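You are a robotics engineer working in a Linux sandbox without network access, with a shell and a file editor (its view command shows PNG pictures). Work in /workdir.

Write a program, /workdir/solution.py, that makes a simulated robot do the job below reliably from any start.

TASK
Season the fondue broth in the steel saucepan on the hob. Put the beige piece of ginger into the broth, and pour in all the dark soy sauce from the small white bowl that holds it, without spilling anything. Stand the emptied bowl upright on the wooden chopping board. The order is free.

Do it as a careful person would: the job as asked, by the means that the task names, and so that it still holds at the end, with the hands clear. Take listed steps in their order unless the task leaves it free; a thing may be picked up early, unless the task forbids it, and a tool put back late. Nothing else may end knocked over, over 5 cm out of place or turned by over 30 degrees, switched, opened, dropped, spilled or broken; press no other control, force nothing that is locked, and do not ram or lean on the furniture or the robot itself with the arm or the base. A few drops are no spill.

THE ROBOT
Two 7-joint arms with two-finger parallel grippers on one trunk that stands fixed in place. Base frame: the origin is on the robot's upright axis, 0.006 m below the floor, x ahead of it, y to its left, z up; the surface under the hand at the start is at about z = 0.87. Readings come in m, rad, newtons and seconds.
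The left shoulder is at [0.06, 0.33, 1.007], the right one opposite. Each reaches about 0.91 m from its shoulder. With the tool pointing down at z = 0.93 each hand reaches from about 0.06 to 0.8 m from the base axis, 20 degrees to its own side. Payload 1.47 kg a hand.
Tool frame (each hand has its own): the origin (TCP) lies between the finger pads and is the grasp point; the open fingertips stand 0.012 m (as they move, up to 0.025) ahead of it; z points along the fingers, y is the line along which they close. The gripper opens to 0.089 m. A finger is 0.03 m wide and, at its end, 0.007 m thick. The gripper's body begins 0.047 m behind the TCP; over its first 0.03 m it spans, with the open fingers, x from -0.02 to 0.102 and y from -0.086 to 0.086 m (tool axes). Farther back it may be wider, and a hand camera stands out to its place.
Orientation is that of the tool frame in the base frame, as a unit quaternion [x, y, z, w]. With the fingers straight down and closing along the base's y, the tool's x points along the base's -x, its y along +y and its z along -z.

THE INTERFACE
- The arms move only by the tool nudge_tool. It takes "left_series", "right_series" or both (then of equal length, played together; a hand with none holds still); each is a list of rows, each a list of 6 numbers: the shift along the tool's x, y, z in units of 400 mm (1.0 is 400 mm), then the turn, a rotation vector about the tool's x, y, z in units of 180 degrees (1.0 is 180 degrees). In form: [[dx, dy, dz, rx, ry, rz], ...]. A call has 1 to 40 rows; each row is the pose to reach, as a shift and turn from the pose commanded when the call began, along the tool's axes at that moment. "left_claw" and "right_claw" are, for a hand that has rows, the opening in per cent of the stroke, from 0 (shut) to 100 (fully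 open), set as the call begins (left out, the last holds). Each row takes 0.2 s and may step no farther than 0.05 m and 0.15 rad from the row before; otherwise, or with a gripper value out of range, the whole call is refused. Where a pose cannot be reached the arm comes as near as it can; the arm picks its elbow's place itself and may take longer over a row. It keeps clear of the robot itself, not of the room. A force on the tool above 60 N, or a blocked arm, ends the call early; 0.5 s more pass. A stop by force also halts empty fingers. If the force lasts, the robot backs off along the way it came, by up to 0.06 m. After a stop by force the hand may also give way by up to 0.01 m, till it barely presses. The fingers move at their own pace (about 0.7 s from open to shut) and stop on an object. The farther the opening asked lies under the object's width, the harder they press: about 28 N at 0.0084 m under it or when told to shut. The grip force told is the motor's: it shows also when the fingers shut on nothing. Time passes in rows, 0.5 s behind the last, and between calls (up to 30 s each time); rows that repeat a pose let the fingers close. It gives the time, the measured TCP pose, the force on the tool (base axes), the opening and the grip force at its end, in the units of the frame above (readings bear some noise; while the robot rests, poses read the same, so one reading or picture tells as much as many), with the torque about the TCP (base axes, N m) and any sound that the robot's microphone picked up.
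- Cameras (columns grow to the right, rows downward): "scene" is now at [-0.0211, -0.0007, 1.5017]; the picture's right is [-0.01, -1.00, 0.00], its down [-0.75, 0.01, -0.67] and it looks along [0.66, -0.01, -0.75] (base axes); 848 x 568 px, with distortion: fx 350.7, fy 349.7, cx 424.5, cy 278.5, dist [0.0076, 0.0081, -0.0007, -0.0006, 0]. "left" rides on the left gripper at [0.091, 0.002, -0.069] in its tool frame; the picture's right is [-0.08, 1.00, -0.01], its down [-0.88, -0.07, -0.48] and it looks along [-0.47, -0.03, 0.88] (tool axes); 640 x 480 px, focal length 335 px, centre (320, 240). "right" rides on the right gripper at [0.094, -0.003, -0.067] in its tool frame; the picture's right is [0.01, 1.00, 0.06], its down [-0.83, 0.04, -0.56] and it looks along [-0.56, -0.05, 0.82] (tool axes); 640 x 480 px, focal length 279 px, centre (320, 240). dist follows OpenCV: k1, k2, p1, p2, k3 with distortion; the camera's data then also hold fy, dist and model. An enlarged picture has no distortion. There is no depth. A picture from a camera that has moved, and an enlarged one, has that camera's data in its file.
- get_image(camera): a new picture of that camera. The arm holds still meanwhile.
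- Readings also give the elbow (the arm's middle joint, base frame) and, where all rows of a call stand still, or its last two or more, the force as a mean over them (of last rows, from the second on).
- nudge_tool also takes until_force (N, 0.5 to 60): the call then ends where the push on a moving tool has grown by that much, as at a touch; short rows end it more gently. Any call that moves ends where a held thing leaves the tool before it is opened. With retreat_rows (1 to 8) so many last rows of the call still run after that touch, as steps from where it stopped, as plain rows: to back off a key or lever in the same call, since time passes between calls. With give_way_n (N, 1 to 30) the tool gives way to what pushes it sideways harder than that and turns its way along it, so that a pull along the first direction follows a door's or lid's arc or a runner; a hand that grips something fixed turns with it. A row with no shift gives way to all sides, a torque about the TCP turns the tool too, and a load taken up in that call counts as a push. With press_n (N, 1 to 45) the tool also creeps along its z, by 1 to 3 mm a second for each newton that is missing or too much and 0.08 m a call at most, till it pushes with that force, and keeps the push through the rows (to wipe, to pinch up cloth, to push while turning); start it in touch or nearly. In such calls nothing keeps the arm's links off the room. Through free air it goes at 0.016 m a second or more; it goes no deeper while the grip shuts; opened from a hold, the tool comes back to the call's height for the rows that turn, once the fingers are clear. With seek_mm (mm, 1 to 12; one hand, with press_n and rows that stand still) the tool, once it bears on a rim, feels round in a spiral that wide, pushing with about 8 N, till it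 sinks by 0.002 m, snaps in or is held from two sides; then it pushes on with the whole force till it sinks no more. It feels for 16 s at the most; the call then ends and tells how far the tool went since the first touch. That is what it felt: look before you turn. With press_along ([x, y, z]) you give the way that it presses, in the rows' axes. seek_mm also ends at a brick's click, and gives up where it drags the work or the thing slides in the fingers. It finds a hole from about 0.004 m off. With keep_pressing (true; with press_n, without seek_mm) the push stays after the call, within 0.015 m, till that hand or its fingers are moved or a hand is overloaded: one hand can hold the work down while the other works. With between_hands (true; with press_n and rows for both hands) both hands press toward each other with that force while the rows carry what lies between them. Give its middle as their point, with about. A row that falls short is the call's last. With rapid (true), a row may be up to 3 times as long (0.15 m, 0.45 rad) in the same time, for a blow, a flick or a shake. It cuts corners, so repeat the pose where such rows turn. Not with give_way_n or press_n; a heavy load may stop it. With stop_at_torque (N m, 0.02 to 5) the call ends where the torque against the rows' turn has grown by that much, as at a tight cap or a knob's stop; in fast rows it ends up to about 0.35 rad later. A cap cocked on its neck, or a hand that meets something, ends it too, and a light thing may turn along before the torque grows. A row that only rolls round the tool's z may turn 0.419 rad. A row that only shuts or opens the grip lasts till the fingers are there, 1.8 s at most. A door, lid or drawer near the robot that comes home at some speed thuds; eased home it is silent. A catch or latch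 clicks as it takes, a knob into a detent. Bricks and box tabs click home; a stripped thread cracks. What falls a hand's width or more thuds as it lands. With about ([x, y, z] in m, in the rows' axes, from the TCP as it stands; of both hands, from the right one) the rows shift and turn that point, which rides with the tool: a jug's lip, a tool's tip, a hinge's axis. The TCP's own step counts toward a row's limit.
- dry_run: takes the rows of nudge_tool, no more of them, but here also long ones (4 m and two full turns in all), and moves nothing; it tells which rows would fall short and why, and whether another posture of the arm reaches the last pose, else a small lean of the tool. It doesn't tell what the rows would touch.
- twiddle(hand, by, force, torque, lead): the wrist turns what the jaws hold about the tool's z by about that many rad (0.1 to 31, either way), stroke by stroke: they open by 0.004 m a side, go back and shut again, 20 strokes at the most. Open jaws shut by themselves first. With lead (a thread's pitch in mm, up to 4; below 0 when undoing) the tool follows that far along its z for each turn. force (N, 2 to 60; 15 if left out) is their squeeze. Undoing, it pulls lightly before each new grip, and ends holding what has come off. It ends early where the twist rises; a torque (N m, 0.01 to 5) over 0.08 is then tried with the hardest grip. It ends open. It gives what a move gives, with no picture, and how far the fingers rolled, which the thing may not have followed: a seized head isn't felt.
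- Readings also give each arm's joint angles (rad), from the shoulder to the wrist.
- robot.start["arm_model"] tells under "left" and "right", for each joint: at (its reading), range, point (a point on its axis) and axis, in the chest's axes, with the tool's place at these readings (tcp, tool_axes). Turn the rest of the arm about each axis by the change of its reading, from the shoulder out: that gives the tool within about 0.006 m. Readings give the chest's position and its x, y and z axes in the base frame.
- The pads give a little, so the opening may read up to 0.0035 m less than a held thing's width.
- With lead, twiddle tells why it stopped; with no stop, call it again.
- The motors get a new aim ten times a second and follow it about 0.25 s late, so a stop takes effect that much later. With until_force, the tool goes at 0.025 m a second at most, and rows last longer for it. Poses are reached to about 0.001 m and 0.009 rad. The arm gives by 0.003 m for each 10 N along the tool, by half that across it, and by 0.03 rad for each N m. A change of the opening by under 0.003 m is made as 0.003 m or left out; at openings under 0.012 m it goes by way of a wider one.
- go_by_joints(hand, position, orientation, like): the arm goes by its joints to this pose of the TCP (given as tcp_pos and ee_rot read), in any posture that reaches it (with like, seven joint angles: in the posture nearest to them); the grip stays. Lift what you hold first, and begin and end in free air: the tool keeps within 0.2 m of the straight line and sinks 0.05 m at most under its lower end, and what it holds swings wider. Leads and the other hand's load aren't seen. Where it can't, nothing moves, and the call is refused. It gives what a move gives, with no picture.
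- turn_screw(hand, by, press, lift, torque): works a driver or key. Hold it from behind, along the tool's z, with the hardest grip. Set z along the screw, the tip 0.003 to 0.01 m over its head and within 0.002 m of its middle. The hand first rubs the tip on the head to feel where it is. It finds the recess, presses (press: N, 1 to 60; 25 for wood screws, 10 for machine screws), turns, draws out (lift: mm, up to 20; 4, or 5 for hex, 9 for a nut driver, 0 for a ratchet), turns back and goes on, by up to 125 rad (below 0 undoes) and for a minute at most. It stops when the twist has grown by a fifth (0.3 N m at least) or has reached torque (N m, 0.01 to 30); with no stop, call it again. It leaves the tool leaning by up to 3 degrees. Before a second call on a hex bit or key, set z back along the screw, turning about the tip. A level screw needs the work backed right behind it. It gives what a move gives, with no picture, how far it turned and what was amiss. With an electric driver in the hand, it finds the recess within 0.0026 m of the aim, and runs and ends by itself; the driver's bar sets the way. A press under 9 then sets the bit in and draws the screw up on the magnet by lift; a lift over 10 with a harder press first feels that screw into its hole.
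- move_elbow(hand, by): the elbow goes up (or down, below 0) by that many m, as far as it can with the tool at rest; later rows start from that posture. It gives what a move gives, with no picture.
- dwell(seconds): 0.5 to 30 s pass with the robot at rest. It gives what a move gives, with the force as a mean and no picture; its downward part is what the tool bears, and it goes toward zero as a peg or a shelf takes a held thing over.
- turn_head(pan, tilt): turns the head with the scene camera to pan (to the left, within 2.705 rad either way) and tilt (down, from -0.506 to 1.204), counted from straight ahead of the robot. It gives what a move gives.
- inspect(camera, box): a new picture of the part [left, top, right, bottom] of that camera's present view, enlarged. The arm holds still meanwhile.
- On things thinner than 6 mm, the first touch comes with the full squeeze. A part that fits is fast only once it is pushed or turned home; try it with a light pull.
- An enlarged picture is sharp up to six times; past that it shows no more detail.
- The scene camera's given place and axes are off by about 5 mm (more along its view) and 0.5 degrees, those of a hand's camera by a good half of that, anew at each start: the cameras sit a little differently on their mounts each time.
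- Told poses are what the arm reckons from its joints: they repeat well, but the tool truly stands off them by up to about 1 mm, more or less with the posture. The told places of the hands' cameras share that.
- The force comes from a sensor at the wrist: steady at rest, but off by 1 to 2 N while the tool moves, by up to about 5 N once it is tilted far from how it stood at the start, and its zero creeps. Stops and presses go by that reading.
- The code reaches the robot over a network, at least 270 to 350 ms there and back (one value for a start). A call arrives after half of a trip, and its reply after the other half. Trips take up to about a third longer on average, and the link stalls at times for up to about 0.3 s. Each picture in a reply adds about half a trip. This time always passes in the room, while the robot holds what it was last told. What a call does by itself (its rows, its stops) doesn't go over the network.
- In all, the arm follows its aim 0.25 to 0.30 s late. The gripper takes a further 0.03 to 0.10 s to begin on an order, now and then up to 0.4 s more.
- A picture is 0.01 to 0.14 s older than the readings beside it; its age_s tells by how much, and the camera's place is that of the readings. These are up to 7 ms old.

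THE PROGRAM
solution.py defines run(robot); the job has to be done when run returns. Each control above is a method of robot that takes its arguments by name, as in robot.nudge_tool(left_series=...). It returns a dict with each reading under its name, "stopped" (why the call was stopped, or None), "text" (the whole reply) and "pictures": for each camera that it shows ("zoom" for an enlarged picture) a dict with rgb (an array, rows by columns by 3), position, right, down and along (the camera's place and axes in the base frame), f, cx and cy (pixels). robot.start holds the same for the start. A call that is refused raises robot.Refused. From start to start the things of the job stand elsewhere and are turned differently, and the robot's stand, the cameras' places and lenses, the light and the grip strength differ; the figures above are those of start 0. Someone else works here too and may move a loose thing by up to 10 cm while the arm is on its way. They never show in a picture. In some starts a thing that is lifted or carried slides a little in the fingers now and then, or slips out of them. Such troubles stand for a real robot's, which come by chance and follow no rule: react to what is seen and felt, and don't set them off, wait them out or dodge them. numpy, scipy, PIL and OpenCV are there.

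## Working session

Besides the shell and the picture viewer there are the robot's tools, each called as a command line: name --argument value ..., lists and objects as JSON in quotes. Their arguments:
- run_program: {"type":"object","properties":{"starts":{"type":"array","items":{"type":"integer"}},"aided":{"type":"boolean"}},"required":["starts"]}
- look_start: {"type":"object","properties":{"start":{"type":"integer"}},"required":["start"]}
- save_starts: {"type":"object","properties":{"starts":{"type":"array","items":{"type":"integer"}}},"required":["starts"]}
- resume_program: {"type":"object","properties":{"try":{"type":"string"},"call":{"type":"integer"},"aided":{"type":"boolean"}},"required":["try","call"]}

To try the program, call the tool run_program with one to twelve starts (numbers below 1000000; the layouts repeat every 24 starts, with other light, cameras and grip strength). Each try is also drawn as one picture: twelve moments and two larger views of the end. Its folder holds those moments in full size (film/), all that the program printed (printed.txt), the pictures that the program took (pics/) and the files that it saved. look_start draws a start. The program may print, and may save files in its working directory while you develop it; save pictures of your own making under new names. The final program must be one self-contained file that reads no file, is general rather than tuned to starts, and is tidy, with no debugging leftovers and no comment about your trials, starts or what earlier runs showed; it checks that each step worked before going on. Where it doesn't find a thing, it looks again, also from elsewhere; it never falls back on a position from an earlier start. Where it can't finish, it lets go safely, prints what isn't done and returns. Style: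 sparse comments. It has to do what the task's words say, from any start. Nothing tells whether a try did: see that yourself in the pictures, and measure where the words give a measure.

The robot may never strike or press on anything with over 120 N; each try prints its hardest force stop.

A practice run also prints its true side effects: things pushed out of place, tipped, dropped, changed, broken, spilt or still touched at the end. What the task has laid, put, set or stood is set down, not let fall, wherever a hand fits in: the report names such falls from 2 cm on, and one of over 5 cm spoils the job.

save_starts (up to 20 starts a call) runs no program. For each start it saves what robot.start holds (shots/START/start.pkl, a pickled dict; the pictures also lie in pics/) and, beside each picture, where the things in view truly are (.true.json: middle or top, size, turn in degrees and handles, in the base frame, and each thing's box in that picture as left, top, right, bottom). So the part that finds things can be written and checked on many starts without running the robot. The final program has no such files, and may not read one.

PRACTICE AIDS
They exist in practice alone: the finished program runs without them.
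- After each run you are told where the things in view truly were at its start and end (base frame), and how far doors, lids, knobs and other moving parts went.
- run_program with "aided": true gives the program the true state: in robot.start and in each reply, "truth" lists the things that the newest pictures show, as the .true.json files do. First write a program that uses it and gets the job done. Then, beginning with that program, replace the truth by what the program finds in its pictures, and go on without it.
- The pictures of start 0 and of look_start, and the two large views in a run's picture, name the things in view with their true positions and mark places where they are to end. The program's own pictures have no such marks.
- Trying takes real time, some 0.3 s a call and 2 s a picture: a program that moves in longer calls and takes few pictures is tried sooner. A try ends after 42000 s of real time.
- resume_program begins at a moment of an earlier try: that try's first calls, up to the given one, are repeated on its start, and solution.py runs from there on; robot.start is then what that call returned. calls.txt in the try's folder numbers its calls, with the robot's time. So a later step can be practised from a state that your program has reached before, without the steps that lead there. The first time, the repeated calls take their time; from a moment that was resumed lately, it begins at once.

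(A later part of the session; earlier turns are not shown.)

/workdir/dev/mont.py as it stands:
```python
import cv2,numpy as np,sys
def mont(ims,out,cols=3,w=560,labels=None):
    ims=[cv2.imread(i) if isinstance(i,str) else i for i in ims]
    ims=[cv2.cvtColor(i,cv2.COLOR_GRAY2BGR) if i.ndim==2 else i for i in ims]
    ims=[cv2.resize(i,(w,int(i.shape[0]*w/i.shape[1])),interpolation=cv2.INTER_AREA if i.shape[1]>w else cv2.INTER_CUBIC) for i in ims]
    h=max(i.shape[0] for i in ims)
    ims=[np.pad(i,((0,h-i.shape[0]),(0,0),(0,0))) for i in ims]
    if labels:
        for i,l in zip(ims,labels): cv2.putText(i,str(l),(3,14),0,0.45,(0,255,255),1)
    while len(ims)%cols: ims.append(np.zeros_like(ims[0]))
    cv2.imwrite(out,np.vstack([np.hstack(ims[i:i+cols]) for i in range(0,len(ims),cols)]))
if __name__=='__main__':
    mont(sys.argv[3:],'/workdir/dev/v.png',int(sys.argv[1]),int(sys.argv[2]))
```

View /workdir/dev/v.png

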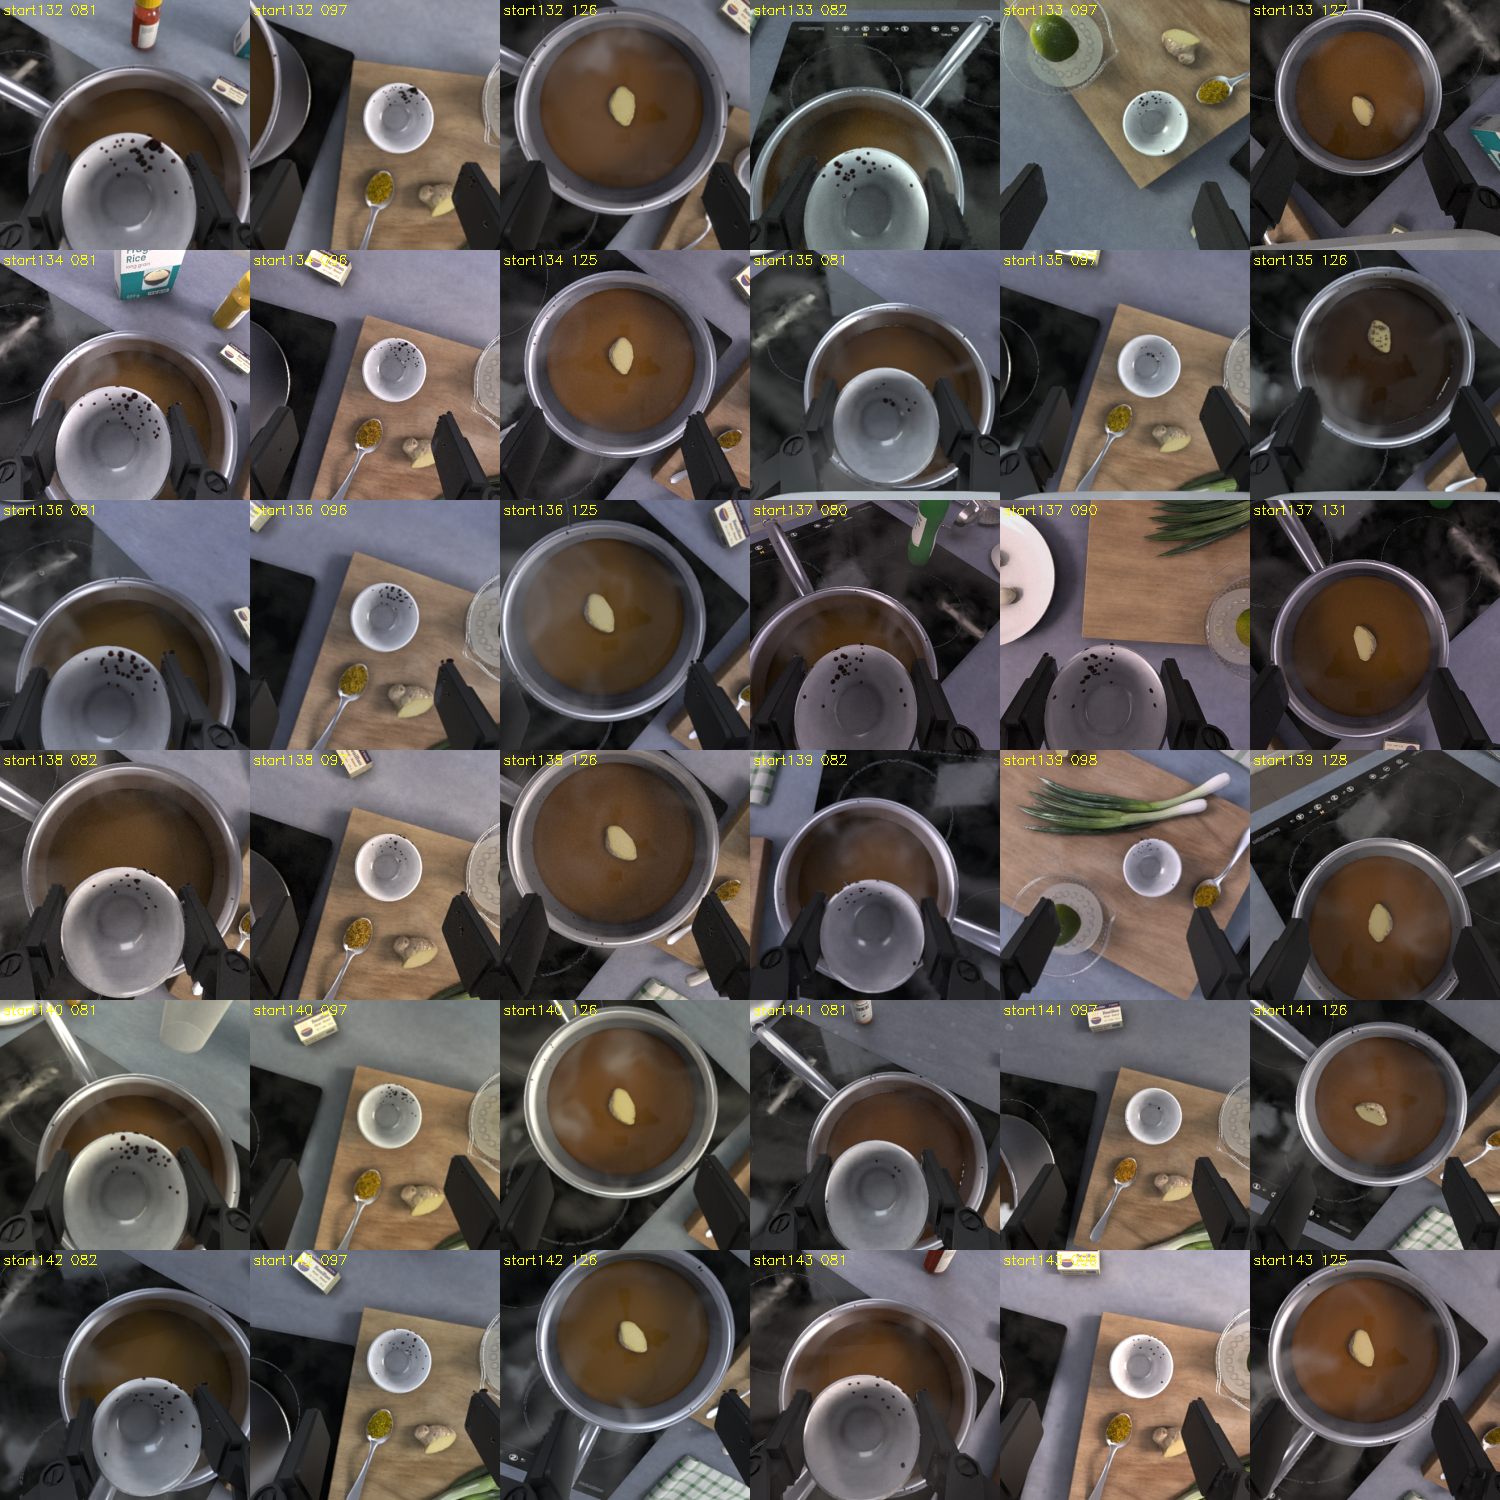

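```bash
cd /workdir; cat dev/ends.py; for d in runs/020_*; do echo == $d; tail -n 6 $d/printed.txt; done; grep -n "open(\|imwrite\|pickle\|truth\|np.load\|np.save" solution.py
```

```text
from mont import mont
import sys,glob,re,json,cv2,numpy as np
ims=[];L=[]
for d in sys.argv[1:]:
    d='/workdir/runs/'+d
    calls=[l.split()[-1] for l in open(d+'/calls.txt')];fs=[f for f in sorted(glob.glob(d+'/pics/*.png')) if '/000_' not in f]
    if 'dwell' not in calls: continue
    k=calls[:len(calls)-calls[::-1].index('dwell')].count('get_image')
    for i in (k,min(k+4,len(fs)-1),-1):
        ims.append(cv2.imread(fs[i])[40:,100:540]);L.append(d.split('_')[-1]+' '+fs[i].split('/')[-1][:3])
mont(ims,'/workdir/dev/v.png',6,250,L)
== runs/020_start132
Done: pour in the soy sauce
Done: stand the bowl on the board
Done: put the ginger into the broth
== runs/020_start133
Done: pour in the soy sauce
Done: stand the bowl on the board
Done: put the ginger into the broth
== runs/020_start134
Done: pour in the soy sauce
Done: stand the bowl on the board
Done: put the ginger into the broth
== runs/020_start135
Done: pour in the soy sauce
Done: stand the bowl on the board
Done: put the ginger into the broth
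== runs/020_start136
Done: pour in the soy sauce
Done: stand the bowl on the board
Done: put the ginger into the broth
== runs/020_start137
Done: pour in the soy sauce
Done: stand the bowl on the board
Done: put the ginger into the broth
== runs/020_start138
Done: pour in the soy sauce
Done: stand the bowl on the board
Done: put the ginger into the broth
== runs/020_start139
Done: pour in the soy sauce
Done: stand the bowl on the board
Done: put the ginger into the broth
== runs/020_start140
Done: pour in the soy sauce
Done: stand the bowl on the board
Done: put the ginger into the broth
== runs/020_start141
Done: pour in the soy sauce
Done: stand the bowl on the board
Done: put the ginger into the broth
== runs/020_start142
Done: pour in the soy sauce
Done: stand the bowl on the board
Done: put the ginger into the broth
== runs/020_start143
Done: pour in the soy sauce
Done: stand the bowl on the board
Done: put the ginger into the broth
```

View /workdir/runs/020_start137/film.png

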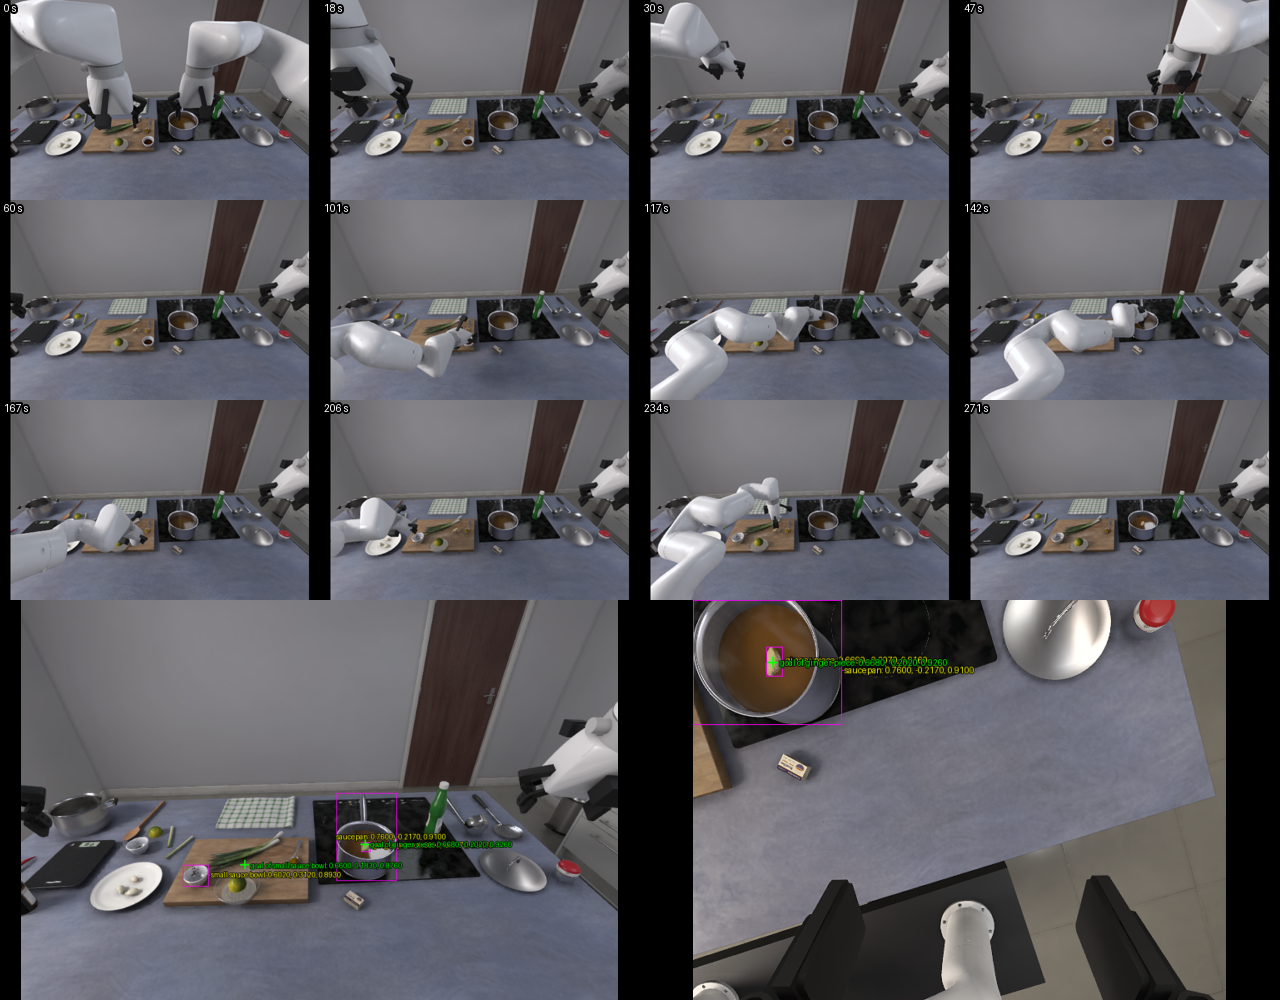

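```bash
cd /workdir; ls runs/020_start137 runs/020_start137/pics | grep -v json; grep -n "#" solution.py | head -40; grep -n "print(" solution.py; python -m py_compile solution.py && echo ok
```

```text
runs/020_start137:
calls.txt
film
film.png
pics
printed.txt
solution.py

runs/020_start137/pics:
000_left.png
000_right.png
000_scene.png
008_left.png
011_left.png
013_left.png
015_left.png
018_left.png
020_left.png
023_left.png
025_left.png
029_right.png
032_right.png
034_right.png
036_right.png
039_right.png
041_right.png
044_right.png
046_right.png
051_left.png
053_left.png
056_left.png
059_left.png
061_left.png
067_left.png
080_left.png
082_left.png
085_left.png
087_left.png
090_left.png
092_left.png
094_left.png
102_left.png
104_left.png
106_left.png
109_left.png
111_left.png
113_left.png
116_left.png
122_left.png
128_left.png
131_left.png
29:# ---------------------------------------------------------------- poses and arm model
179:# ---------------------------------------------------------------- pictures
340:# ---------------------------------------------------------------- finding things
560:# ---------------------------------------------------------------- planning
596:    # Whatever is not well inside the rim has to stay above it, and so above the pan's handle.
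637:        # Hollow things count as solid, so that no finger goes into them.
786:# ---------------------------------------------------------------- the robot
929:    # Looking
1041:    # Handling
1172:    # The whole job
1192:            print(f"A step failed: {trouble}")
1201:            print("Not done: clear the hands")
1203:            print("Done:" if goal in self.done else "Not done:", goal)
ok
```

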